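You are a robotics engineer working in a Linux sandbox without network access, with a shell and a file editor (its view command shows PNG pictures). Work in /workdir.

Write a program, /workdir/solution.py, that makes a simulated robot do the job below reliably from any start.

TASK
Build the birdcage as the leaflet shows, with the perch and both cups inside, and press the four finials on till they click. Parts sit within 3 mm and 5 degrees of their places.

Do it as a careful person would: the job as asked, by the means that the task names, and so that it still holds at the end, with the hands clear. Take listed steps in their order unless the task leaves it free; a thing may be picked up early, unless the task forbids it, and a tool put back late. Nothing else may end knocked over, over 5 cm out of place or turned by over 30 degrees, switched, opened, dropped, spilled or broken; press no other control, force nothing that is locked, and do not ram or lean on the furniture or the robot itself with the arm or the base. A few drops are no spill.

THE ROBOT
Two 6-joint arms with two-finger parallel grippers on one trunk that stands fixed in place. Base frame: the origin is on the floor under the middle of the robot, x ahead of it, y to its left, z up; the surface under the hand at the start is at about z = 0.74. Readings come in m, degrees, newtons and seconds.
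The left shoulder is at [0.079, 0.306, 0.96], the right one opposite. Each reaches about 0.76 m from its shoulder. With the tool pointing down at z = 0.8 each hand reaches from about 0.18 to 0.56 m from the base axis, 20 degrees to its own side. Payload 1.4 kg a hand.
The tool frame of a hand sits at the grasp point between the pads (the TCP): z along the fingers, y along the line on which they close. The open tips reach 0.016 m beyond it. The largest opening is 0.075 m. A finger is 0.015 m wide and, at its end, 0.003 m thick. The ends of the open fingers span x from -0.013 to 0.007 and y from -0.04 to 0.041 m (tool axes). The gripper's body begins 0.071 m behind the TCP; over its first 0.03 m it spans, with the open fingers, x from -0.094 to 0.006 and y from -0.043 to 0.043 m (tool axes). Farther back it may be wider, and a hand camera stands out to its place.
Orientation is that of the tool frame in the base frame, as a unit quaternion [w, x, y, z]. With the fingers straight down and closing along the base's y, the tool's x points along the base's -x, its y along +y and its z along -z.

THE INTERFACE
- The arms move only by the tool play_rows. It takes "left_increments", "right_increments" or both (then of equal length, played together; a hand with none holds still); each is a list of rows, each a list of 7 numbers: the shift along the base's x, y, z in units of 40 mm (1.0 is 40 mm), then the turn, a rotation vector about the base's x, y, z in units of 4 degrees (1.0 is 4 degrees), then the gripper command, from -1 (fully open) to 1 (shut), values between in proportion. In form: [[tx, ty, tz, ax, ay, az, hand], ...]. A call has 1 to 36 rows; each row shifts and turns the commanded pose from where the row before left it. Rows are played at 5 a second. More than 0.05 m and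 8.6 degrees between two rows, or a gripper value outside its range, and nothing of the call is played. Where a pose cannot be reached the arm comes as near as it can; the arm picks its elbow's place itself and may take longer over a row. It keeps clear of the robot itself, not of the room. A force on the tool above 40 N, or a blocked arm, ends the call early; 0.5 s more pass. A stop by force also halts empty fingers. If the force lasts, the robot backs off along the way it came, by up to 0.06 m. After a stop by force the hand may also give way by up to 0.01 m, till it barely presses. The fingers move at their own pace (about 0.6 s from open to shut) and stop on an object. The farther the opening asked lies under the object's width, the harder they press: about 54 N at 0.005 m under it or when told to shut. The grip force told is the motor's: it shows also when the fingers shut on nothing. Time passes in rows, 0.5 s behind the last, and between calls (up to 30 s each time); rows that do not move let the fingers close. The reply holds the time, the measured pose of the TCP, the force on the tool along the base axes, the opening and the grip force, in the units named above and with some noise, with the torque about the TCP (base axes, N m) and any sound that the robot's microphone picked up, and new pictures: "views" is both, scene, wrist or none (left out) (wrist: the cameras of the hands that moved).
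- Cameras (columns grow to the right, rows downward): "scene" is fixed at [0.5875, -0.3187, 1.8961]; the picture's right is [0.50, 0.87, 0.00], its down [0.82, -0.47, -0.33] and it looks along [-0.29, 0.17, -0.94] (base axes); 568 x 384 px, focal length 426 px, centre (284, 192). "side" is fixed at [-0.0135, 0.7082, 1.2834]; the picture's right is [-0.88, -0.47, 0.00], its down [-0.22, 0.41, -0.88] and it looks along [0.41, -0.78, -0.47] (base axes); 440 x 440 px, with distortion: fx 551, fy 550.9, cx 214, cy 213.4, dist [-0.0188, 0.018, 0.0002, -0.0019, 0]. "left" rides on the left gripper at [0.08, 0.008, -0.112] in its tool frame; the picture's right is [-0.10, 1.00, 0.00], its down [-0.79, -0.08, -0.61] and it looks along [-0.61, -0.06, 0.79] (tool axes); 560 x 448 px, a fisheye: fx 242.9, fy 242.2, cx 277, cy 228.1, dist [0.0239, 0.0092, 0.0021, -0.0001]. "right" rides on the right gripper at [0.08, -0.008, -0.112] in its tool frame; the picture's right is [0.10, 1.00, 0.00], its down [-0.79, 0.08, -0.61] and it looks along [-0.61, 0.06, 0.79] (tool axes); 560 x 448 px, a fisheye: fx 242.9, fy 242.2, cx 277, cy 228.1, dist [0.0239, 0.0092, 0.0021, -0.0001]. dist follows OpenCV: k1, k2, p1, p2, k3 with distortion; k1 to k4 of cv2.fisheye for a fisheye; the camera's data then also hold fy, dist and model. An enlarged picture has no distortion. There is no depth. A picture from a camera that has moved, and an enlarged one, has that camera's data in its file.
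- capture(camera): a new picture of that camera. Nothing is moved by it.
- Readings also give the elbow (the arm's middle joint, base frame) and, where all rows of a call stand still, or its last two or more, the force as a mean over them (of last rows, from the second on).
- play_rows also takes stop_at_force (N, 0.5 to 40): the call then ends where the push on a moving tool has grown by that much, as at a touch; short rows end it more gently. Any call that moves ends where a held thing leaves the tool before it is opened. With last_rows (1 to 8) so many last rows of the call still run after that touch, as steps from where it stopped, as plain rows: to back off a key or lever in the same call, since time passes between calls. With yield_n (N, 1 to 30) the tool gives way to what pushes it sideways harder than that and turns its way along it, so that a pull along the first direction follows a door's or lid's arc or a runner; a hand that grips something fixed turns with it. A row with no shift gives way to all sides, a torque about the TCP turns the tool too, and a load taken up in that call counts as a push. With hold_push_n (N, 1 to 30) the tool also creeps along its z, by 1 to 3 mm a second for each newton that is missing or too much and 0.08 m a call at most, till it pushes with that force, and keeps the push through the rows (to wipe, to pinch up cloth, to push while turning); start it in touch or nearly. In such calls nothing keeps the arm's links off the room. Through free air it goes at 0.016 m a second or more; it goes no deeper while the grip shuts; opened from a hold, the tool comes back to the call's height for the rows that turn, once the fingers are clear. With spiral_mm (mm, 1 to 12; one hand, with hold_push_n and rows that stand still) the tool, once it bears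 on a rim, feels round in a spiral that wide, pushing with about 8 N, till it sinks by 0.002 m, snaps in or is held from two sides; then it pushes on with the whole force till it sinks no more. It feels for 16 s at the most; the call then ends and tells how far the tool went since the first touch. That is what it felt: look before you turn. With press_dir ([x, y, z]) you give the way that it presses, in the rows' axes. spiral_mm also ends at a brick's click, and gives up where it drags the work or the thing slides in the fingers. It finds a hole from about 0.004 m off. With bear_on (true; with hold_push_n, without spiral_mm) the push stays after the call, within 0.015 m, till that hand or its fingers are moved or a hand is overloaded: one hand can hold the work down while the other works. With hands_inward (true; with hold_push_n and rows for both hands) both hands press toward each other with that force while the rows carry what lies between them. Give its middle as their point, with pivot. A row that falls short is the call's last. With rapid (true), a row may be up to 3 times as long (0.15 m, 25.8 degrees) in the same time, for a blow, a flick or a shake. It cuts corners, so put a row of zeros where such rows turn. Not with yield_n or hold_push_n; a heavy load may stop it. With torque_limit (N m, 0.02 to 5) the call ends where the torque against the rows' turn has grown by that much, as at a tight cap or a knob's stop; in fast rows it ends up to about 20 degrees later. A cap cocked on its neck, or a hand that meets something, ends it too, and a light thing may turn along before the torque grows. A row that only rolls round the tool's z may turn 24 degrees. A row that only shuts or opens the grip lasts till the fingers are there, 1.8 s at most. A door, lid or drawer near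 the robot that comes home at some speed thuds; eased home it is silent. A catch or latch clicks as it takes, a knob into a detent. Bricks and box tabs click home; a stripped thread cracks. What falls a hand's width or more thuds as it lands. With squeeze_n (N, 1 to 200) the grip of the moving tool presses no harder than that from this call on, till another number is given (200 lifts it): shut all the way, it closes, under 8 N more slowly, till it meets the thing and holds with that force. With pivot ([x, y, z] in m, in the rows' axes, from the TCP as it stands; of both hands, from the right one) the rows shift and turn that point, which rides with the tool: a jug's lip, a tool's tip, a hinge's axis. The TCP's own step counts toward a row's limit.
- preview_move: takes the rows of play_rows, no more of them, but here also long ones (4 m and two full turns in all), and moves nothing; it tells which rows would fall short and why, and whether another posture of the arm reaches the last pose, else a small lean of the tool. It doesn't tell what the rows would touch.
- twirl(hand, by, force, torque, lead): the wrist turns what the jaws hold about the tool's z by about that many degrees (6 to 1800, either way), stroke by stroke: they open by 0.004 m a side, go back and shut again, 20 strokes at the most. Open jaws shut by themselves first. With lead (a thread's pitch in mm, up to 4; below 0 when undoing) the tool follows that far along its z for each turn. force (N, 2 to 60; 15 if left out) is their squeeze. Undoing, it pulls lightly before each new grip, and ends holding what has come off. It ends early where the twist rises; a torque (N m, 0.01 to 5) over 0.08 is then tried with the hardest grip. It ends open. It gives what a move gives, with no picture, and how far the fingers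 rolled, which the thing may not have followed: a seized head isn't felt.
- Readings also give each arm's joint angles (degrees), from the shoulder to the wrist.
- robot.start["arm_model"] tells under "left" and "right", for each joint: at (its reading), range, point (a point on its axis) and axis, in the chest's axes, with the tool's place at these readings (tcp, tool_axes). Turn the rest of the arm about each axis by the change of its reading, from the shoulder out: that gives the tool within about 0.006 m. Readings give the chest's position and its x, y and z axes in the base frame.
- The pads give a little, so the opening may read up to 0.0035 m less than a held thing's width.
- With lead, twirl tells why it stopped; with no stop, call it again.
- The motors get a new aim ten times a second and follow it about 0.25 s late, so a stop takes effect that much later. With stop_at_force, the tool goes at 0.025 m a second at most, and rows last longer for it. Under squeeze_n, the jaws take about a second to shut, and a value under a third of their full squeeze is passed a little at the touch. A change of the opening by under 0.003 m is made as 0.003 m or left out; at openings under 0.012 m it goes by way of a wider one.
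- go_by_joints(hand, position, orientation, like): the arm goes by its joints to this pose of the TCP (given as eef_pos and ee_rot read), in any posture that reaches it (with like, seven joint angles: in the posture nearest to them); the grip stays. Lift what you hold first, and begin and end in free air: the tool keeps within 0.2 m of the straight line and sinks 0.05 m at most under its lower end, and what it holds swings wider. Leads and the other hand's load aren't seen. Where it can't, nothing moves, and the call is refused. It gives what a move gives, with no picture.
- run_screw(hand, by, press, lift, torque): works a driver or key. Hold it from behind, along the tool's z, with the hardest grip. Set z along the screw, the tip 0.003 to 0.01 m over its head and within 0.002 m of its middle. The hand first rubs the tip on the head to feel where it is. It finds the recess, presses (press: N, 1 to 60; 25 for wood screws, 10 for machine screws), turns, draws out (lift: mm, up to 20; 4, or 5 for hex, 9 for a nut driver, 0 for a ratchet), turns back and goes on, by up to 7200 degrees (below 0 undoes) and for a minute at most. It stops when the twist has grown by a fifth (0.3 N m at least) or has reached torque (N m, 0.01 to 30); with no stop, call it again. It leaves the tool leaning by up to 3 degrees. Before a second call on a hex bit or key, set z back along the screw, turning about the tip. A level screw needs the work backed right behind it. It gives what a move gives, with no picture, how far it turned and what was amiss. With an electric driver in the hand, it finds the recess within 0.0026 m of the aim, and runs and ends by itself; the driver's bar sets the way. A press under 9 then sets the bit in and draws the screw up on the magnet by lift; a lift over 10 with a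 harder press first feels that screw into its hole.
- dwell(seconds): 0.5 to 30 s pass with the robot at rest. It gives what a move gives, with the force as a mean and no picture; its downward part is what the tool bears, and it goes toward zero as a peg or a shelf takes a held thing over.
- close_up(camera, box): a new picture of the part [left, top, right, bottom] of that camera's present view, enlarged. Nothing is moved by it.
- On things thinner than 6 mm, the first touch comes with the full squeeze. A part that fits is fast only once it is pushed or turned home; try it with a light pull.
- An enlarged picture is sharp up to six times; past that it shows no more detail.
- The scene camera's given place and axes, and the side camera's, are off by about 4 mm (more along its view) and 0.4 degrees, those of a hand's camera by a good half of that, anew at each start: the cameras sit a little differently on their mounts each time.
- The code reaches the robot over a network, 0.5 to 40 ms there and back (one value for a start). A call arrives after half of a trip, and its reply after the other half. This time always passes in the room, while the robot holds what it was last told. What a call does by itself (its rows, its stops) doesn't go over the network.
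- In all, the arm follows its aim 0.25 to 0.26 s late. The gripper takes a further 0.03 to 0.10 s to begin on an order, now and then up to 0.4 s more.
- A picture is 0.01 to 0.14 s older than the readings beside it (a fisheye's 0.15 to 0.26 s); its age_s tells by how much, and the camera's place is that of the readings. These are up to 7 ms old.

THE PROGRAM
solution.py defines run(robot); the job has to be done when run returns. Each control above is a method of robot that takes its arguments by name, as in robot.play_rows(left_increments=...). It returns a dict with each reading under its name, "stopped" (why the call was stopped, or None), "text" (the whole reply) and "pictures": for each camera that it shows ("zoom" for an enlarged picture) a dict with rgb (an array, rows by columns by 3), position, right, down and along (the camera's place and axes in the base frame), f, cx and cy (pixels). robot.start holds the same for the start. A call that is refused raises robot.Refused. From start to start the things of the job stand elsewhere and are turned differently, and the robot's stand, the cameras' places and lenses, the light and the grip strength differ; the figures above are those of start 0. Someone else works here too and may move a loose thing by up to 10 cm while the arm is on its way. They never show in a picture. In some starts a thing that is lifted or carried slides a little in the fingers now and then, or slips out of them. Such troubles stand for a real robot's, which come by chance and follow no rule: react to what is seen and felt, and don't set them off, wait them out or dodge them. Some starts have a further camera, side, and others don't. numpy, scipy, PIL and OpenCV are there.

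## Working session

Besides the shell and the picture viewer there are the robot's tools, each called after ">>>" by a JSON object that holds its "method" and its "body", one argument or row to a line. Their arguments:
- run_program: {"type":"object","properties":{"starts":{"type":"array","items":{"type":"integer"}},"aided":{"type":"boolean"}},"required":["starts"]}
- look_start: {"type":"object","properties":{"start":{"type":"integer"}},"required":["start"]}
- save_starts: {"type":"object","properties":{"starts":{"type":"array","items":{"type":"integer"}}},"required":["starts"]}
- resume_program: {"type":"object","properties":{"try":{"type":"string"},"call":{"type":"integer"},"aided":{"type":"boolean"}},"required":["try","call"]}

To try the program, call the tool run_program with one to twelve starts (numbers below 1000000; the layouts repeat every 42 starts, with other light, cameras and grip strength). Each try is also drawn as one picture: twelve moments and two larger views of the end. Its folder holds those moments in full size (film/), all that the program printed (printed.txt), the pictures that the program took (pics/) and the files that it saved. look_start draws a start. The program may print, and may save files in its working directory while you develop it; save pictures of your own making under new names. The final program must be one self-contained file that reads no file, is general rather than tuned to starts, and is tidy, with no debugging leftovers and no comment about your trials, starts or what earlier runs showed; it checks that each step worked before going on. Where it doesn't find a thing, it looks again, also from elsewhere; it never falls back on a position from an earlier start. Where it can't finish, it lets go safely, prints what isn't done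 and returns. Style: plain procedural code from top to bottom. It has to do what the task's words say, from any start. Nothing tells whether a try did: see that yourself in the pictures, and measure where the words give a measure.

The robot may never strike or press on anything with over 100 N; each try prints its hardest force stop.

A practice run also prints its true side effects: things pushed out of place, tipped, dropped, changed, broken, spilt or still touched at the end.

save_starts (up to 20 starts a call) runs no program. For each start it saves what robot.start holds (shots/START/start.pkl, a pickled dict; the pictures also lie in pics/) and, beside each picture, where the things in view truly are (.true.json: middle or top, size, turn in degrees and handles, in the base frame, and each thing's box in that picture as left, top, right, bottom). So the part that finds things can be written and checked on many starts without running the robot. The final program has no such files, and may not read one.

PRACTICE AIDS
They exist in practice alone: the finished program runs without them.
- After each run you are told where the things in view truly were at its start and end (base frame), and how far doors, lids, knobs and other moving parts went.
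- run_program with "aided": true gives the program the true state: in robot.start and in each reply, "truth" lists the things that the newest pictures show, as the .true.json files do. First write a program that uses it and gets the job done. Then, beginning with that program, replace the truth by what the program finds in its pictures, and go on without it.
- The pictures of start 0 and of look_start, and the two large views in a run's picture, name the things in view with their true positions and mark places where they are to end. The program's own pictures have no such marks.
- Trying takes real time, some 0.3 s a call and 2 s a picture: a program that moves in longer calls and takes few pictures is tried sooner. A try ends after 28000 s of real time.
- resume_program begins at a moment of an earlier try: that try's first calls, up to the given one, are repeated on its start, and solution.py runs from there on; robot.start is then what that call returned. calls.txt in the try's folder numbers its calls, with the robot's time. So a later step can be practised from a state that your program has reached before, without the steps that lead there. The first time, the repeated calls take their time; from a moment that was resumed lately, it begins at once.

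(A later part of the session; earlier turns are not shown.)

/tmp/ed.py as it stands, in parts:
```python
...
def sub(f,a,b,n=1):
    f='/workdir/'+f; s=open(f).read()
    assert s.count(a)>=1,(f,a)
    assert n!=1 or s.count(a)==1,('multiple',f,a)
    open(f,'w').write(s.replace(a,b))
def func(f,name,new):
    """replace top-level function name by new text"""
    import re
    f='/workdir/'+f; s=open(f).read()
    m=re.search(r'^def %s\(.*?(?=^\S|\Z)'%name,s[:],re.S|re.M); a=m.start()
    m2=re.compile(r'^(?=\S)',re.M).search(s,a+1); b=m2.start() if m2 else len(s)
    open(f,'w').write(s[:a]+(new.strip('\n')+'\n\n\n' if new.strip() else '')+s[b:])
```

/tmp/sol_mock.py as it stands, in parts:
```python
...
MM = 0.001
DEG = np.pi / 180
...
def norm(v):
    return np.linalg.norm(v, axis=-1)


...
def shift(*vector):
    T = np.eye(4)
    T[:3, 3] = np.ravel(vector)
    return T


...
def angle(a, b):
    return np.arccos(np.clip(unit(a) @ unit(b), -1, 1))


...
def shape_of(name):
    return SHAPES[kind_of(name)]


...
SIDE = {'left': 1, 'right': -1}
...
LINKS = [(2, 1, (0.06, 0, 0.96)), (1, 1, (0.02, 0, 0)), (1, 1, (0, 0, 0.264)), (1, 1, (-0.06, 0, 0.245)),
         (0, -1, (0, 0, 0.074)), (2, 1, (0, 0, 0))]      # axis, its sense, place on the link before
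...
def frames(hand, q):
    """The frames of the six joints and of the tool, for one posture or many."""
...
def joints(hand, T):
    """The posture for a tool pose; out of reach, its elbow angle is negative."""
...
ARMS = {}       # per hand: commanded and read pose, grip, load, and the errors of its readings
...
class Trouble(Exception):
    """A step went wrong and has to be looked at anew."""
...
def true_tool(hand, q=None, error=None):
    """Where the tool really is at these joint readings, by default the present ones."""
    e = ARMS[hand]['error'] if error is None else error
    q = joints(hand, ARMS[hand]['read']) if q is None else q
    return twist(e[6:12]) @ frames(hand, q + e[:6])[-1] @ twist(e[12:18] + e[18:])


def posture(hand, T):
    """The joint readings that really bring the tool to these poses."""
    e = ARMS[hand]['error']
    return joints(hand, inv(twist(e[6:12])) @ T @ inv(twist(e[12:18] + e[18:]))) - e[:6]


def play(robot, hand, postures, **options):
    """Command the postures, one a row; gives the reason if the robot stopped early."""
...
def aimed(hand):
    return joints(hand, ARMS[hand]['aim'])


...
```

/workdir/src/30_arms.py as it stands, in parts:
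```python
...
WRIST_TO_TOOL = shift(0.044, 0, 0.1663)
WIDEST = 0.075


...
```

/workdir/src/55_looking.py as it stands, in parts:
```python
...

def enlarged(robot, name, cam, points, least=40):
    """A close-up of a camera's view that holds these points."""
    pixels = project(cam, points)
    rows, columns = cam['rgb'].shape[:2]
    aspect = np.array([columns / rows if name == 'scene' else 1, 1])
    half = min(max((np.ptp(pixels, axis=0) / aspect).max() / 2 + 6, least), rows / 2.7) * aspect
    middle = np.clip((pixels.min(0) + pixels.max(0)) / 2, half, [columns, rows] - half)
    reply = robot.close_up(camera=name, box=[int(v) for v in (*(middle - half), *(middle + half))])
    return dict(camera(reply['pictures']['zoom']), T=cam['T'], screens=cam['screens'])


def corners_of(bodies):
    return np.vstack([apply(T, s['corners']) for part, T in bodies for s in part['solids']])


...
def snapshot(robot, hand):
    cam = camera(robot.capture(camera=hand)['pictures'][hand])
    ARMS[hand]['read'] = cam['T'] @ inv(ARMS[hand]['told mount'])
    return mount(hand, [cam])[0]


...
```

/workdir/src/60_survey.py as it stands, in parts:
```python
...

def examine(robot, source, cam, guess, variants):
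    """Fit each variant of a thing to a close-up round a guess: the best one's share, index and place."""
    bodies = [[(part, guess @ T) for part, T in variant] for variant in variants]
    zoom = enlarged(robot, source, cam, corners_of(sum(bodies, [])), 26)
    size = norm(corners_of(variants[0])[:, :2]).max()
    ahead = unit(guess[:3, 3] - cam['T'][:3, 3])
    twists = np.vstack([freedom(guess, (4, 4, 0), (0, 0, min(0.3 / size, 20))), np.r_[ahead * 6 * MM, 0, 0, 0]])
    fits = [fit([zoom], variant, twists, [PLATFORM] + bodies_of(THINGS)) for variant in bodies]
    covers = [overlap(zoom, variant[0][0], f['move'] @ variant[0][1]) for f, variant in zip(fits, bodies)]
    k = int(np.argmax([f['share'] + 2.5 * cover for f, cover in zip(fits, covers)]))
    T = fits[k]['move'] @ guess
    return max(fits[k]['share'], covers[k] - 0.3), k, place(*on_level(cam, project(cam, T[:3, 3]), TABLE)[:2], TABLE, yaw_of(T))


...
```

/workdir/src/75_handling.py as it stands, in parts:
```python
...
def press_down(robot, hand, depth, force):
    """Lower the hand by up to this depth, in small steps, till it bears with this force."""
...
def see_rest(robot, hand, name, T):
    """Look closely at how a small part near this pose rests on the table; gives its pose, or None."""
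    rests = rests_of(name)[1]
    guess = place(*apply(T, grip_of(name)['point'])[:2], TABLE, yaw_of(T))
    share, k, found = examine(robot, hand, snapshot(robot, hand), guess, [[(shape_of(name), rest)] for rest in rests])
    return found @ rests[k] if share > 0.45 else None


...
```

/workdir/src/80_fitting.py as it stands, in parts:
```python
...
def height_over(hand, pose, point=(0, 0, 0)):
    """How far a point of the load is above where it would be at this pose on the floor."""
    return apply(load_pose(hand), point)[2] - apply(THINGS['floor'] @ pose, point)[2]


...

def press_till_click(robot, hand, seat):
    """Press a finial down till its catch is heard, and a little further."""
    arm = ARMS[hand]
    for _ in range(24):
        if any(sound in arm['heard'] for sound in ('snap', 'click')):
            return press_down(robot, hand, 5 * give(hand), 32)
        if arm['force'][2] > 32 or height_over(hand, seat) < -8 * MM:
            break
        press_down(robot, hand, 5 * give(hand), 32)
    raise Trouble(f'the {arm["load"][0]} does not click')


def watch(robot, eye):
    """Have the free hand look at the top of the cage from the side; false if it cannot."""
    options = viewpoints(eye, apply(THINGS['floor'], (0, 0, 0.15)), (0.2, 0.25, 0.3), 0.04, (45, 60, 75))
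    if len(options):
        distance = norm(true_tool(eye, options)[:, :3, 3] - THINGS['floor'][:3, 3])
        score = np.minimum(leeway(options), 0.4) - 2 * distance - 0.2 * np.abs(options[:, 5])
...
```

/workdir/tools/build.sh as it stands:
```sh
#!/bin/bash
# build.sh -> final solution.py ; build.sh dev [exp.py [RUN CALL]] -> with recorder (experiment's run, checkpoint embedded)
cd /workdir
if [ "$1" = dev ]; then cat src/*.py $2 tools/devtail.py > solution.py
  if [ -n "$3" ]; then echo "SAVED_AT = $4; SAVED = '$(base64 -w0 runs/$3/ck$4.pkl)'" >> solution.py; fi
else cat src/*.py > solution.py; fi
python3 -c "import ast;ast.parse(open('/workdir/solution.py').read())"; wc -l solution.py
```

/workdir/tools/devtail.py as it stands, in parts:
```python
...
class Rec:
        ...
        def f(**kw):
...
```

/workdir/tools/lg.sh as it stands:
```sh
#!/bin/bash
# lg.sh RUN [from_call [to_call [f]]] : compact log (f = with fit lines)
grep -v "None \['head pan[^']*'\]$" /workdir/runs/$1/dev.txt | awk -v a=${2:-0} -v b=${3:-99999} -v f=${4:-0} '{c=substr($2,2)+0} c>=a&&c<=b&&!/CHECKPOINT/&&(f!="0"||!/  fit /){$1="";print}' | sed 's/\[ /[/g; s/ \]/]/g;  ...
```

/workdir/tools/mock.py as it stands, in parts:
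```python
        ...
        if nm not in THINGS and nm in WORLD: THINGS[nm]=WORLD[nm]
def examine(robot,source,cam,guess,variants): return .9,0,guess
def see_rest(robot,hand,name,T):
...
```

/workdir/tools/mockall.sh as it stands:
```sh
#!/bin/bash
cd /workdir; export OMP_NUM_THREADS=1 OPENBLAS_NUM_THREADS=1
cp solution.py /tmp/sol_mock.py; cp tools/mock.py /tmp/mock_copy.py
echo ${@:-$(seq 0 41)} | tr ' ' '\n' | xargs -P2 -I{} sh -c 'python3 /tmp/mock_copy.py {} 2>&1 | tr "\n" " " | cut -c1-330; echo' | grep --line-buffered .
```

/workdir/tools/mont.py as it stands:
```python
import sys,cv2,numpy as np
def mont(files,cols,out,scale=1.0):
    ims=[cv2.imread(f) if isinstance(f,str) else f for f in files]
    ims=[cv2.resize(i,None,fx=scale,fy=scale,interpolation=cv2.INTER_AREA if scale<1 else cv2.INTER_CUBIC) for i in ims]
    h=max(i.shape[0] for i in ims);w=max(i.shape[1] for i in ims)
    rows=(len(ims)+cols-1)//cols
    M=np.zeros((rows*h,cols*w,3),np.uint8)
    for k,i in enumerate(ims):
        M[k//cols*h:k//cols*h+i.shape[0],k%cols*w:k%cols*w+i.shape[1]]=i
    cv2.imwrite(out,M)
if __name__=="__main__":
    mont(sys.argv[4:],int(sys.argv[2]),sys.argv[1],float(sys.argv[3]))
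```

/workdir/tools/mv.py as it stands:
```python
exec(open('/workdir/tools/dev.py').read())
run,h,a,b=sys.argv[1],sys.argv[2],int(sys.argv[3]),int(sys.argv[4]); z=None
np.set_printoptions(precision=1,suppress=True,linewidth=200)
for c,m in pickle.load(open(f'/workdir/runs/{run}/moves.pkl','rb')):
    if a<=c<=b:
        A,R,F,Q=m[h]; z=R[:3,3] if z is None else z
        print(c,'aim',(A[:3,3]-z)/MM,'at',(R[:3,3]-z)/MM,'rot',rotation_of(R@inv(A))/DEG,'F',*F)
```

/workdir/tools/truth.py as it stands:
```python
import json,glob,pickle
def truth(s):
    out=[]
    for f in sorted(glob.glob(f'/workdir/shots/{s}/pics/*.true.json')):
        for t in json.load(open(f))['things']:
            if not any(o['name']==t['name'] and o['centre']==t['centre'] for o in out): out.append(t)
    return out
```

```bash
cd /workdir; python3 tools/mv.py 016_start7 right 1136 1145;python3 tools/mv.py 016_start7 right 1226 1239; W=100 tools/lg.sh 016_start7 1171 1177 f | grep "examine\|REST" | cut -c1-100
```

```text
1136 aim [-1.4  0.5 -1.3] at [0. 0. 0.] rot [-0.1 -0.2 -0.3] F 0.2 0.4 0.5
1137 aim [-1.4  0.5 -4.5] at [-0.1  0.3 -4.5] rot [-0.1 -0.2 -0.2] F 0.2 -0.1 0.7
1138 aim [-1.4  0.6 -7.7] at [ 1.2 -0.1 -6.6] rot [-0.1 -0.4 -0.2] F 1.6 2.7 6.5
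1139 aim [ -1.4   0.6 -10.9] at [ 1.6  0.4 -7.2] rot [ 0.1 -0.8 -0.1] F 1.7 1.4 10.3
1140 aim [ -1.4   0.7 -14.2] at [ 2.9  0.3 -7.9] rot [ 0.2 -1.1 -0. ] F -0.1 -0.2 12.9
1141 aim [ -1.4   0.7 -17.4] at [ 2.6  1.9 -8.7] rot [ 0.2 -1.6  0.1] F -0.3 -0.2 16.1
1142 aim [ -1.4   0.7 -20.7] at [ 3.8  1.5 -9.4] rot [ 0.2 -1.7  0.1] F -2.7 -1.4 16.7
1143 aim [ -1.3   0.8 -24. ] at [  4.    0.6 -10.9] rot [ 0.2 -2.1  0.1] F -2.1 -1.4 24.0
1144 aim [ -1.3   0.8 -27.2] at [  3.6   0.4 -13.1] rot [ 0.1 -2.   0.1] F -3.8 -1.4 24.7
1145 aim [ -1.4   0.6 -12.4] at [ 3.2  0.7 -8.5] rot [-0.1 -1.5 -0.1] F -3.1 -2.4 3.3
1226 aim [-1.  -0.9 -1.9] at [0. 0. 0.] rot [ 0.2 -0.   0. ] F 5.1 3.5 1.5
1227 aim [-1.  -0.9 -4.2] at [ 0.3 -0.3 -4. ] rot [ 0.  -0.   0.1] F -0.2 -1.1 0.2
1228 aim [-1.  -0.8 -6.6] at [ 0.9 -0.3 -6.2] rot [ 0.3 -0.1  0. ] F 3.4 3.5 3.2
1229 aim [-1.  -0.8 -9. ] at [ 1.3  0.2 -6.6] rot [ 0.4 -0.2  0. ] F 1.5 1.7 4.8
1230 aim [ -1.   -0.8 -11.4] at [ 1.4  1.  -6.7] rot [ 0.8 -0.5  0.2] F 5.0 4.5 5.9
1231 aim [ -1.   -0.7 -13.8] at [ 1.4  2.2 -7.7] rot [ 1.  -0.8  0.1] F 0.9 0.1 8.0
1232 aim [ -1.   -0.7 -16.2] at [ 2.2  2.6 -7.8] rot [ 1.3 -1.1  0.1] F 1.0 2.0 9.8
1233 aim [ -1.   -0.6 -18.6] at [ 2.   3.5 -8.7] rot [ 1.3 -0.9  0.2] F -1.2 -1.3 11.8
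1234 aim [ -1.   -0.6 -21. ] at [ 2.8  3.  -9.4] rot [ 1.5 -1.1  0. ] F -1.5 0.1 15.0
1235 aim [ -1.   -0.6 -23.4] at [  3.2   3.  -10.7] rot [ 1.6 -1.3  0. ] F -2.0 -1.5 15.7
1236 aim [ -1.   -0.5 -25.8] at [  3.2   3.8 -11.4] rot [ 1.8 -1.3  0.1] F -1.7 -1.6 18.5
1237 aim [ -1.   -0.5 -28.3] at [  3.2   4.8 -11.6] rot [ 2.1 -1.6  0.1] F -1.7 -2.9 20.1
1238 aim [ -1.   -0.4 -30.7] at [  3.9   4.7 -12.1] rot [ 2.2 -1.6 -0. ] F -3.1 -2.2 21.2
1239 aim [ -1.   -0.7 -12. ] at [ 2.2  2.5 -8.4] rot [ 1.3 -0.8  0. ] F -0.5 -0.7 2.2
#1171 fit 74 examine<see_rest ['finial'] x1 share .49 n 94 [1.3 .7 -.2] [0 0 -.1]
#1171 fit 75 examine<see_rest ['finial'] x1 share .17 n 90 [1 4.3 -6.2] [-0 0 -6.8]
#1171 fit 76 examine<see_rest ['finial'] x1 share .25 n 103 [-.3 3.5 -7.7] [-0 -0 13.2]
#1171 fit 77 examine<see_rest ['finial'] x1 share .29 n 113 [1.9 5.3 -15.7] [-0 -0 -.6]
#1171 fit 78 examine<see_rest ['finial'] x1 share .22 n 111 [3.6 2.6 -11.8] [0 0 -18.8]
#1171 fit 79 examine<see_rest ['finial'] x1 share .23 n 87 [8 8.5 -21.5] [-0 -0 6.3]
#1171 fit 80 examine<see_rest ['finial'] x1 share .28 n 91 [2.5 2.3 -.5] [0 0 -.1]
#1171 REST finial 4 ('[1.3 .6 0] [0 0 -.1]', 'lies')
#1174 fit 81 examine<see_rest ['finial'] x1 share .26 n 91 [3.3 5 -1.9] [-0 -0 -.2]
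#1174 fit 82 examine<see_rest ['finial'] x1 share .19 n 90 [13.7 22.7 -12.2] [0 -0 -24]
#1174 fit 83 examine<see_rest ['finial'] x1 share .15 n 107 [9.8 -1 -3.6] [0 -0 32.6]
#1174 fit 84 examine<see_rest ['finial'] x1 share .35 n 95 [6.3 11.1 -3.8] [0 -0 -.5]
#1174 fit 85 examine<see_rest ['finial'] x1 share .20 n 108 [6.7 8.8 -3.6] [0 0 -23.2]
#1174 fit 86 examine<see_rest ['finial'] x1 share .21 n 96 [9 8.4 -3.2] [-0 -0 9.5]
#1174 fit 87 examine<see_rest ['finial'] x1 share .20 n 95 [11.5 20.3 -13.1] [0 0 -4]
#1174 REST finial 4 ('[-5.8 -10.6 0] [-0 -0 179.5]', 'lies')
#1177 fit 88 examine<see_rest ['finial'] x1 share .29 n 85 [-5.9 -5.9 -16] [-0 -0 .7]
#1177 fit 89 examine<see_rest ['finial'] x1 share .21 n 85 [-3.8 -8.7 -9] [-0 0 -14]
#1177 fit 90 examine<see_rest ['finial'] x1 share .19 n 85 [-.3 -5.7 -12.4] [-0 -0 4.6]
#1177 fit 91 examine<see_rest ['finial'] x1 share .40 n 85 [-4.1 -5.4 -.2] [-0 0 0]
#1177 fit 92 examine<see_rest ['finial'] x1 share .19 n 85 [-5.1 -4.4 -12.6] [-0 0 .9]
#1177 fit 93 examine<see_rest ['finial'] x1 share .18 n 85 [-5.6 -1.7 -9.8] [0 -0 -7]
#1177 fit 94 examine<see_rest ['finial'] x1 share .40 n 66 [-3.6 -3.5 -7.5] [0 0 1.1]
#1177 REST finial 4 ('[5.1 10.1 0] [-0 -0 -180]', 'lies')
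```

```bash
cd /workdir; python3 - <<'E'
import cv2,numpy as np
cv2.imwrite('/tmp/a.png',np.hstack([cv2.resize(cv2.imread('/workdir/runs/016_start7/f%04d.jpg'%n),(400,400),interpolation=cv2.INTER_AREA) for n in (74,81,84,91)]))
E
```

```text
(no output)
```

View /tmp/a.png

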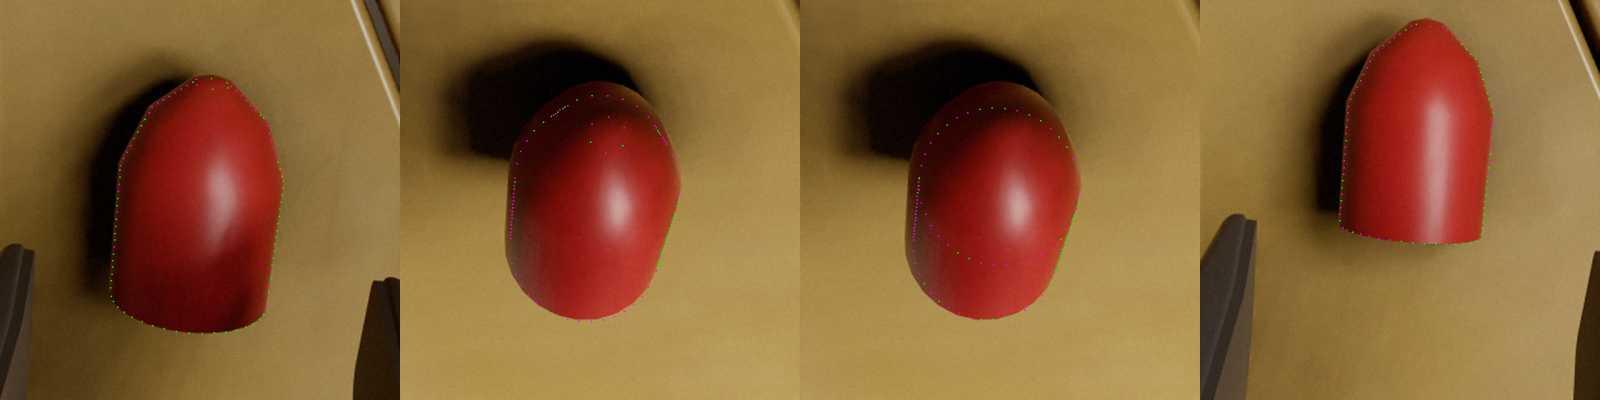

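```bash
cd /workdir; cat > /tmp/b.py <<'E'
exec(open('/workdir/tools/dev.py').read())
np.set_printoptions(precision=2,suppress=True,linewidth=200)
for runs in (('016_start7','015_start7','014_start7'),('014_start0',),('014_start20',)):
 for h in SIDE:
  D=[];Q=[]
  for run in runs:
   for c,m in pickle.load(open(f'/workdir/runs/{run}/moves.pkl','rb')):
    A,R,F,M=m[h]
    if F[2]>6 and norm(A[:3,3]-R[:3,3])<.03 and norm(A[:3,3]-R[:3,3])>.001:
        q=joints(h,R); f=frames(h,q); tau=[]
        for (ax,s,_),T in zip(LINKS,f):
            a=T[:3,ax]*s; tau.append(a@(np.cross(R[:3,3]-T[:3,3],F)+M))
        D.append(q-joints(h,A)); Q.append(tau)
  D=np.array(D);Q=np.array(Q)
  if len(D)>5: print(runs[0],h,len(D),'K',(Q*Q).sum(0)/(Q*D).sum(0),'corr',np.array([np.corrcoef(D[:,i],Q[:,i])[0,1] for i in range(6)]),'rms',np.sqrt((Q*Q).mean(0)))
E
python3 /tmp/b.py
```

```text
016_start7 left 75 K [-2175.36   369.12  2924.77    96.66    19.07    28.22] corr [ 0.33  0.44 -0.07  0.6   0.72  0.59] rms [0.89 3.99 2.74 0.61 0.21 0.08]
016_start7 right 152 K [-645.33  343.7   836.58   55.57   52.25   75.65] corr [0.02 0.81 0.39 0.64 0.52 0.37] rms [0.38 5.3  4.24 0.43 0.16 0.05]
014_start0 left 51 K [-597.59  353.89  634.85  -96.16  267.22   31.99] corr [-0.31  0.37  0.01  0.53  0.45  0.32] rms [1.26 4.07 2.68 0.57 0.16 0.07]
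014_start0 right 19 K [5042.87  323.95  850.3    27.32   24.89   27.23] corr [0.31 0.69 0.21 0.71 0.84 0.16] rms [0.52 3.51 2.39 0.4  0.34 0.07]
014_start20 left 10 K [ 408.36  645.76  407.28  100.03   17.79 -184.16] corr [ 0.89  0.09  0.37  0.5   0.88 -0.65] rms [1.23 3.78 1.96 0.78 0.3  0.14]
014_start20 right 7 K [1624.48  361.33 1058.9    40.01   82.68   28.12] corr [0.41 0.81 0.03 0.08 0.76 0.45] rms [0.5  2.77 1.49 0.65 0.19 0.05]
```

```bash
cd /workdir; cat > /tmp/e1.py <<'E'
exec(open('/workdir/tools/ed.py').read())
sub('src/30_arms.py',"WIDEST = 0.075\n","STIFFNESS = np.array([400, 400, 400, 40, 25, 25])       # of the joints, N m per radian\nWIDEST = 0.075\n")
func('src/75_handling.py','give','''
def levers(hand):
    """How far the tool rises for a radian of each joint."""
    heights = frames(hand, aimed(hand) + 1e-6 * np.eye(7, 6))[-1][:, 2, 3]
    return (heights[:6] - heights[6]) / 1e-6


def give(hand):
    """How far the soft joints give for each newton that the hand presses down with."""
    return (levers(hand) ** 2 / STIFFNESS).sum()
''')
func('src/80_fitting.py','press_till_click','''
def press_till_click(robot, hand, seat):
    """Press a finial straight down, harder and harder, till its catch is heard."""
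    arm = ARMS[hand]
    press_down(robot, hand, height_over(hand, seat) + 0.002, 4)
    start, height, clicked = aimed(hand), true_tool(hand)[2, 3], False
    for push in range(4, 60, 4):
        if clicked or arm['force'][2] > 33 or height_over(hand, seat) < -8 * MM:
            break
        clicked = 'snap' in arm['heard'] or 'click' in arm['heard']
        sunk = posture(hand, shift((true_tool(hand)[2, 3] - height) * Z) @ true_tool(hand, start))
        if play(robot, hand, [sunk - push * levers(hand) / STIFFNESS] * 2):
            break
    play(robot, hand, [posture(hand, shift((true_tool(hand)[2, 3] - height) * Z) @ true_tool(hand, start))] * 2)
    if 'snap' not in arm['heard'] and 'click' not in arm['heard']:
        raise Trouble(f'the {arm["load"][0]} does not click')
''')
sub('src/55_looking.py',"def enlarged(robot, name, cam, points, least=40):","def enlarged(robot, name, cam, points):")
sub('src/55_looking.py',"""    aspect = np.array([columns / rows if name == 'scene' else 1, 1])
""","""    aspect, least = (np.array([columns / rows, 1]), 26) if name == 'scene' else (np.ones(2), 42)
""")
sub('src/60_survey.py',"corners_of(sum(bodies, [])), 26)","corners_of(sum(bodies, [])))")
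sub('src/60_survey.py',"def examine(robot, source, cam, guess, variants):","def examine(robot, source, cam, guess, variants, favour=0.0):")
sub('src/60_survey.py',"np.argmax([f['share'] + 2.5 * cover for f, cover in zip(fits, covers)])","np.argmax(np.array([f['share'] for f in fits]) + 2.5 * np.array(covers) + favour)")
sub('src/75_handling.py',"""    share, k, found = examine(robot, hand, snapshot(robot, hand), guess, [[(shape_of(name), rest)] for rest in rests])
""","""    favour = np.array([0.2 * (angle((guess @ rest)[:3, 2], T[:3, 2]) < 30 * DEG) for rest in rests])
    variants = [[(shape_of(name), rest)] for rest in rests]
    share, k, found = examine(robot, hand, snapshot(robot, hand), guess, variants, favour)
""")
sub('tools/mock.py',"def examine(robot,source,cam,guess,variants)","def examine(robot,source,cam,guess,variants,favour=0)")
E
python3 /tmp/e1.py; sed -n '/^def press_till_click/,/^def watch/p' src/80_fitting.py | head -5
```

```text
def press_till_click(robot, hand, seat):
    """Press a finial straight down, harder and harder, till its catch is heard."""
    arm = ARMS[hand]
    press_down(robot, hand, height_over(hand, seat) + 0.002, 4)
    start, height, clicked = aimed(hand), true_tool(hand)[2, 3], False
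```

```bash
cd /workdir; tools/build.sh dev; tools/mockall.sh 3 4
```

```text
1983 solution.py
start 3: clock 697.099999999997 calls 592 cpu 41 takes 23 [300.  80. 740.]/90 
start 4: clock 734.0999999999966 calls 613 cpu 75 takes 24 [ 320. -100.  740.]/0 
```

>>> {"method": "run_program", "body": {
  "starts": [3,4,11,20]
}}

```text
start 3: the program ran to its end; ended at 446 s after 340 calls; force stops 0; side effects: none; picture: runs/017_start3/film.png
truly, at the start (base frame, m): cage floor middle [0.442, -0.138, 0.752], turned -4.0 degrees; grooved post middle [0.487, 0.271, 0.829], turned -90.0 degrees; grooved post middle [0.543, 0.271, 0.829], turned -90.0 degrees; grooved post middle [0.487, 0.219, 0.829], turned -90.0 degrees; grooved post middle [0.543, 0.219, 0.829], turned -90.0 degrees; perch middle [0.4, 0.235, 0.787], turned -90.0 degrees; seed cup middle [0.267, -0.178, 0.756], turned 152.0 degrees; water cup middle [0.622, -0.092, 0.756], turned -94.0 degrees; short panel middle [0.505, 0.159, 0.81], turned 0.0 degrees; short panel middle [0.505, 0.113, 0.81], turned 0.0 degrees; long plain panel middle [0.505, 0.067, 0.81], turned 0.0 degrees; door panel middle [0.505, 0.021, 0.81], turned 0.0 degrees; cage roof middle [0.469, -0.605, 0.78], turned 37.0 degrees; finial middle [0.638, -0.173, 0.749], turned -7.0 degrees; finial middle [0.457, -0.363, 0.749], turned -3.0 degrees; finial middle [0.387, -0.323, 0.749], turned 136.0 degrees
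truly, at the end (base frame, m): cage floor middle [0.331, -0.094, 0.752], turned 1.0 degrees; grooved post middle [0.487, 0.271, 0.829], turned -90.0 degrees; grooved post middle [0.543, 0.271, 0.829], turned -90.0 degrees; grooved post middle [0.487, 0.219, 0.829], turned -90.0 degrees; grooved post middle [0.543, 0.219, 0.829], turned -90.0 degrees; perch middle [0.4, 0.235, 0.787], turned -90.0 degrees; seed cup middle [0.282, -0.123, 0.772], turned -178.0 degrees; water cup middle [0.624, -0.111, 0.756], turned -95.0 degrees; short panel middle [0.505, 0.159, 0.81], turned 0.0 degrees; short panel middle [0.505, 0.113, 0.81], turned 0.0 degrees; long plain panel middle [0.505, 0.067, 0.81], turned 0.0 degrees; door panel middle [0.505, 0.021, 0.81], turned 0.0 degrees; cage roof middle [0.469, -0.605, 0.78], turned 37.0 degrees; finial middle [0.332, -0.392, 0.752], turned 73.0 degrees; finial middle [0.449, -0.436, 0.752], turned 170.0 degrees; finial middle [0.413, -0.353, 0.752], turned 67.0 degrees
Given up: the water cup is not where it was. Not fitted: water cup, perch, post 1, post 2, post 3, post 4, long panel, short panel 1, short panel 2, door panel, roof, finial 1, finial 2, finial 3, finial 4
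clock 446.2 calls 340 cpu 125

start 4: the program ran to its end; ended at 1175 s after 869 calls; force stops 0; side effects: none; picture: runs/017_start4/film.png
truly, at the start (base frame, m): cage floor middle [0.423, -0.155, 0.752], turned 10.0 degrees; grooved post middle [0.437, 0.271, 0.829], turned -90.0 degrees; grooved post middle [0.493, 0.271, 0.829], turned -90.0 degrees; grooved post middle [0.437, 0.219, 0.829], turned -90.0 degrees; grooved post middle [0.493, 0.219, 0.829], turned -90.0 degrees; perch middle [0.35, 0.235, 0.787], turned -90.0 degrees; seed cup middle [0.218, -0.148, 0.756], turned 140.0 degrees; water cup middle [0.582, -0.21, 0.756], turned -164.0 degrees; short panel middle [0.455, 0.159, 0.81], turned 0.0 degrees; short panel middle [0.455, 0.113, 0.81], turned 0.0 degrees; long plain panel middle [0.455, 0.067, 0.81], turned 0.0 degrees; door panel middle [0.455, 0.021, 0.81], turned 0.0 degrees; cage roof middle [0.515, -0.573, 0.78], turned 24.0 degrees; finial middle [0.434, -0.303, 0.749], turned 12.0 degrees; finial middle [0.318, -0.401, 0.749], turned 169.0 degrees; finial middle [0.297, -0.314, 0.749], turned 77.0 degrees
truly, at the end (base frame, m): cage floor middle [0.329, -0.102, 0.752], turned 0.0 degrees; grooved post middle [0.419, -0.167, 0.831], turned 90.0 degrees; grooved post middle [0.239, -0.037, 0.831], turned -90.0 degrees; grooved post middle [0.238, -0.167, 0.831], turned 0.0 degrees; grooved post middle [0.419, -0.036, 0.831], turned 180.0 degrees; perch middle [0.329, -0.084, 0.789], turned 0.0 degrees; seed cup middle [0.279, -0.13, 0.772], turned -130.0 degrees; water cup middle [0.378, -0.13, 0.772], turned -75.0 degrees; short panel middle [0.239, -0.102, 0.828], turned -90.0 degrees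; short panel middle [0.419, -0.101, 0.828], turned 90.0 degrees; long plain panel middle [0.329, -0.036, 0.828], turned 0.0 degrees; door panel middle [0.328, -0.166, 0.828], turned 0.0 degrees; cage roof middle [0.329, -0.101, 0.935], turned 180.0 degrees; finial middle [0.419, -0.167, 0.915], turned 163.0 degrees; finial middle [0.238, -0.167, 0.915], turned -46.0 degrees; finial middle [0.42, -0.036, 0.915], turned -121.0 degrees
clock 1174.8 calls 868 cpu 229

start 11: the program ran to its end; ended at 1610 s after 1289 calls; force stops 0; side effects: none; picture: runs/017_start11/film.png
truly, at the start (base frame, m): cage floor middle [0.347, -0.034, 0.752], turned -110.0 degrees; grooved post middle [0.387, 0.371, 0.829], turned -90.0 degrees; grooved post middle [0.443, 0.371, 0.829], turned -90.0 degrees; grooved post middle [0.387, 0.319, 0.829], turned -90.0 degrees; grooved post middle [0.443, 0.319, 0.829], turned -90.0 degrees; perch middle [0.3, 0.335, 0.787], turned -90.0 degrees; seed cup middle [0.532, 0.043, 0.756], turned -16.0 degrees; water cup middle [0.191, -0.271, 0.756], turned -179.0 degrees; short panel middle [0.405, 0.259, 0.81], turned 0.0 degrees; short panel middle [0.405, 0.213, 0.81], turned 0.0 degrees; long plain panel middle [0.405, 0.167, 0.81], turned 0.0 degrees; door panel middle [0.405, 0.121, 0.81], turned 0.0 degrees; cage roof middle [0.504, -0.481, 0.78], turned 136.0 degrees; finial middle [0.547, -0.278, 0.749], turned -85.0 degrees; finial middle [0.297, -0.246, 0.749], turned 23.0 degrees; finial middle [0.48, -0.197, 0.749], turned -158.0 degrees
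truly, at the end (base frame, m): cage floor middle [0.325, -0.043, 0.752], turned 75.0 degrees; grooved post middle [0.364, -0.147, 0.831], turned 75.0 degrees; grooved post middle [0.285, 0.061, 0.831], turned -105.0 degrees; grooved post middle [0.238, -0.113, 0.831], turned -15.0 degrees; grooved post middle [0.411, 0.027, 0.831], turned 165.0 degrees; perch middle [0.308, -0.039, 0.789], turned 75.0 degrees; seed cup middle [0.338, -0.099, 0.772], turned 0.0 degrees; water cup middle [0.365, -0.002, 0.772], turned 129.0 degrees; short panel middle [0.348, 0.044, 0.828], turned -15.0 degrees; short panel middle [0.301, -0.13, 0.828], turned -15.0 degrees; long plain panel middle [0.262, -0.026, 0.828], turned -105.0 degrees; door panel middle [0.388, -0.06, 0.828], turned 75.0 degrees; cage roof middle [0.324, -0.043, 0.934], turned -105.0 degrees; finial middle [0.285, 0.061, 0.915], turned -103.0 degrees; finial middle [0.364, -0.147, 0.915], turned -106.0 degrees; finial middle [0.411, 0.027, 0.915], turned -103.0 degrees
clock 1610.3 calls 1289 cpu 286

start 20: the program ran to its end; ended at 1332 s after 873 calls; force stops 0; side effects: none; picture: runs/017_start20/film.png
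truly, at the start (base frame, m): cage floor middle [0.528, 0.013, 0.752], turned -177.0 degrees; grooved post middle [0.487, 0.421, 0.829], turned -90.0 degrees; grooved post middle [0.543, 0.421, 0.829], turned -90.0 degrees; grooved post middle [0.487, 0.369, 0.829], turned -90.0 degrees; grooved post middle [0.543, 0.369, 0.829], turned -90.0 degrees; perch middle [0.4, 0.385, 0.787], turned -90.0 degrees; seed cup middle [0.588, -0.133, 0.756], turned -20.0 degrees; water cup middle [0.513, -0.145, 0.756], turned -31.0 degrees; short panel middle [0.505, 0.309, 0.81], turned 0.0 degrees; short panel middle [0.505, 0.263, 0.81], turned 0.0 degrees; long plain panel middle [0.505, 0.217, 0.81], turned 0.0 degrees; door panel middle [0.505, 0.171, 0.81], turned 0.0 degrees; cage roof middle [0.432, -0.372, 0.78], turned 148.0 degrees; finial middle [0.294, 0.022, 0.749], turned 48.0 degrees; finial middle [0.388, -0.161, 0.749], turned 125.0 degrees; finial middle [0.262, -0.087, 0.749], turned 140.0 degrees
truly, at the end (base frame, m): cage floor middle [0.339, 0.082, 0.762], turned 98.0 degrees; grooved post middle [0.407, -0.002, 0.848], turned 99.0 degrees; grooved post middle [0.248, 0.163, 0.833], turned -82.0 degrees; grooved post middle [0.276, -0.02, 0.832], turned 8.0 degrees; grooved post middle [0.388, 0.189, 0.855], turned -172.0 degrees; perch middle [0.317, 0.079, 0.797], turned 98.0 degrees; seed cup middle [0.363, 0.029, 0.79], turned -39.0 degrees; water cup middle [0.357, 0.135, 0.785], turned 75.0 degrees; short panel middle [0.322, 0.185, 0.849], turned 2.0 degrees; short panel middle [0.343, -0.01, 0.837], turned 8.0 degrees; long plain panel middle [0.263, 0.071, 0.829], turned -81.0 degrees; door panel middle [0.366, 0.086, 0.833], turned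 -66.0 degrees; cage roof middle [0.45, -0.365, 0.78], turned 164.0 degrees; finial middle [0.28, -0.191, 0.752], turned 77.0 degrees; finial middle [0.441, -0.201, 0.752], turned -75.0 degrees; finial middle [0.241, -0.114, 0.752], turned -74.0 degrees
Given up: the floor is not where it was. Not fitted: roof, finial 1, finial 2, finial 3, finial 4
clock 1332.5 calls 873 cpu 356
```

```bash
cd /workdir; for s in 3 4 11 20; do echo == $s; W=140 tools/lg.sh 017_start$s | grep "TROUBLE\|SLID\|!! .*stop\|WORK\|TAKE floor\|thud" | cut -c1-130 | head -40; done
```

```text
== 3
#34 WORK [320 -100 740]/0
#171 TROUBLE the seed cup is not where it was
#214 TAKE floor right 4.00 [21 41 98 36 11 -63]>[35 28 121 24 10 -53] to [320 -100 740]/0
#258 TROUBLE the water cup is not where it was
#272 TROUBLE the water cup is not where it was
#286 TROUBLE the water cup is not where it was
#300 TROUBLE the water cup is not where it was
#311 TROUBLE the water cup is not where it was
#325 TROUBLE the water cup is not where it was
#339 TROUBLE the water cup is not where it was
#339 TROUBLE the water cup is not where it was
== 4
#28 WORK [320 -100 740]/0
#64 SLID finial 1 [-.7 -1.8 -7.3] [-.4 .1 0]
#166 TAKE floor right 4.00 [19 38 103 37 11 -80]>[34 27 123 24 9 -54] to [320 -100 740]/0
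#170 TROUBLE the floor is not where it was
#188 TAKE floor right 4.00 [17 29 119 30 11 -83]>[35 27 123 24 9 -54] to [320 -100 740]/0
#612 SLID roof [-3.6 -16 -.4] [-12 2.7 -.8]
#615 SLID roof [.6 7 1.6] [.4 .2 .4]
#631 !! play_rows stopped in row 4 (right hand): the force on the tool changed by as much as was asked; the commanded pose now lie
#638 !! play_rows stopped in row 4 (right hand): the force on the tool changed by as much as was asked; the commanded pose now lie
#643 TROUBLE the roof does not go home
#687 TROUBLE the roof does not go home
== 11
#28 WORK [320 -40 740]/75
#149 TAKE floor right 3.40 [55 36 110 33 -4 -105]>[34 47 90 47 4 49] to [320 -40 740]/75
#160 !! play_rows stopped in row 4 (right hand): the held thing left the tool; the commanded pose is now the measured one ['stoppe
#160 TROUBLE the floor slipped out of the fingers
#178 TAKE floor right 3.48 [57 34 112 33 -4 -103]>[34 46 90 47 4 49] to [320 -40 740]/75
#239 SLID water cup [-.1 .2 6.2] [-.7 -.4 -0]
#319 TROUBLE the water cup does not go in
#405 TROUBLE the water cup does not go in
#491 TROUBLE the water cup does not go in
#577 TROUBLE the water cup does not go in
#602 SLID water cup [-1 1.4 6.4] [-.7 .3 -0]
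#787 SLID long panel [.2 3.3 -16.2] [1.5 -0 -.1]
#860 TROUBLE the short panel 1 does not go home
#905 TROUBLE the short panel 1 does not go home
#951 TROUBLE the short panel 1 does not go home
#997 TROUBLE the short panel 1 does not go home
#1000 SLID short panel 1 [-9.8 .9 -16.7] [.5 4.4 -.2]
#1019 SLID short panel 1 [-4.1 .5 -12.2] [.4 3.4 .3]
#1126 !! play_rows stopped in row 7 (right hand): the held thing left the tool; the commanded pose is now the measured one ['stopp
#1126 TROUBLE the roof slipped out of the fingers
== 20
#28 WORK [320 120 740]/105
#65 SLID finial 1 [-.3 -.6 -8.2] [2.4 -4.2 .1]
#127 TROUBLE the finial 3 does not lie as it seemed
#150 SLID finial 3 [-1 1.1 -9] [-1.1 -.5 0]
#188 TAKE floor right 3.13 [27 71 48 42 42 -57]>[63 48 96 6 -30 38] to [320 120 740]/105
#218 SLID seed cup [4.2 2.5 -.4] [.4 -1.5 0]
#244 TROUBLE the water cup is not where it was
#264 SLID water cup [-.4 5.4 -1.4] [.9 -.1 .2]
#275 TROUBLE the water cup does not sit right
#611 SLID roof [-.1 .1 -2] [.2 -0 -6.3]
#657 !! play_rows stopped in row 4 (right hand): the force on the tool changed by as much as was asked; the commanded pose now lie
#662 SLID roof [-6.3 -10.1 4.6] [-7.6 5.5 -1.5]
#672 SLID roof [-4.5 -6.8 1.4] [-5.5 4.4 -1.6]
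#673 TROUBLE the roof does not go home
#678 SLID roof [2.4 -1.1 -2.7] [-3.9 -1.7 -1.2]
#681 TROUBLE the floor is not where it was
#698 TROUBLE the floor is not where it was
#746 TROUBLE the roof does not go home
#787 SLID roof [-5.5 -5.5 .8] [-4.7 5.1 -.9]
#795 TROUBLE the floor is not where it was
#818 TROUBLE the floor is not where it was
#846 SLID roof [-5.9 -5.2 1.2] [-4.9 4.6 0]
#856 SLID roof [-6 -7.5 .5] [-6.4 5.4 -0]
#861 TROUBLE the floor is not where it was
#861 TROUBLE the floor is not where it was
```

```bash
cd /workdir; wc -l src/*.py; ls runs | tail -30; cat tools/lg.sh; cat tools/build.sh
```

```text
   84 src/10_geometry.py
   10 src/15_colours.py
   79 src/20_shapes.py
  189 src/25_parts.py
  123 src/30_arms.py
  256 src/40_vision.py
  186 src/50_motion.py
  115 src/55_looking.py
  165 src/60_survey.py
  224 src/70_planning.py
  172 src/75_handling.py
  167 src/80_fitting.py
  114 src/90_job.py
 1884 total
006_start7
007_start1
007_start10
007_start16
007_start7
008_start7
009_start1
009_start20
009_start24
009_start7
010_start20
010_start24
010_start7
011_start11
011_start27
012_start17
012_start3
012_start31
013_start0
013_start20
013_start7
014_start0
014_start20
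014_start7
015_start7
016_start7
017_start11
017_start20
017_start3
017_start4
#!/bin/bash
# lg.sh RUN [from_call [to_call [f]]] : compact log (f = with fit lines)
grep -v "None \['head pan[^']*'\]$" /workdir/runs/$1/dev.txt | awk -v a=${2:-0} -v b=${3:-99999} -v f=${4:-0} '{c=substr($2,2)+0} c>=a&&c<=b&&!/CHECKPOINT/&&(f!="0"||!/  fit /){$1="";print}' | sed 's/\[ /[/g; s/ \]/]/g; s/\([0-9]\)\. /\1 /g; s/\([0-9]\)\.\]/\1]/g; s/\([ [-]\)0\./\1./g; s/np\.//g' | cut -c2-${W:-150}
#!/bin/bash
# build.sh -> final solution.py ; build.sh dev [exp.py [RUN CALL]] -> with recorder (experiment's run, checkpoint embedded)
cd /workdir
if [ "$1" = dev ]; then cat src/*.py $2 tools/devtail.py > solution.py
  if [ -n "$3" ]; then echo "SAVED_AT = $4; SAVED = '$(base64 -w0 runs/$3/ck$4.pkl)'" >> solution.py; fi
else cat src/*.py > solution.py; fi
python3 -c "import ast;ast.parse(open('/workdir/solution.py').read())"; wc -l solution.py
```

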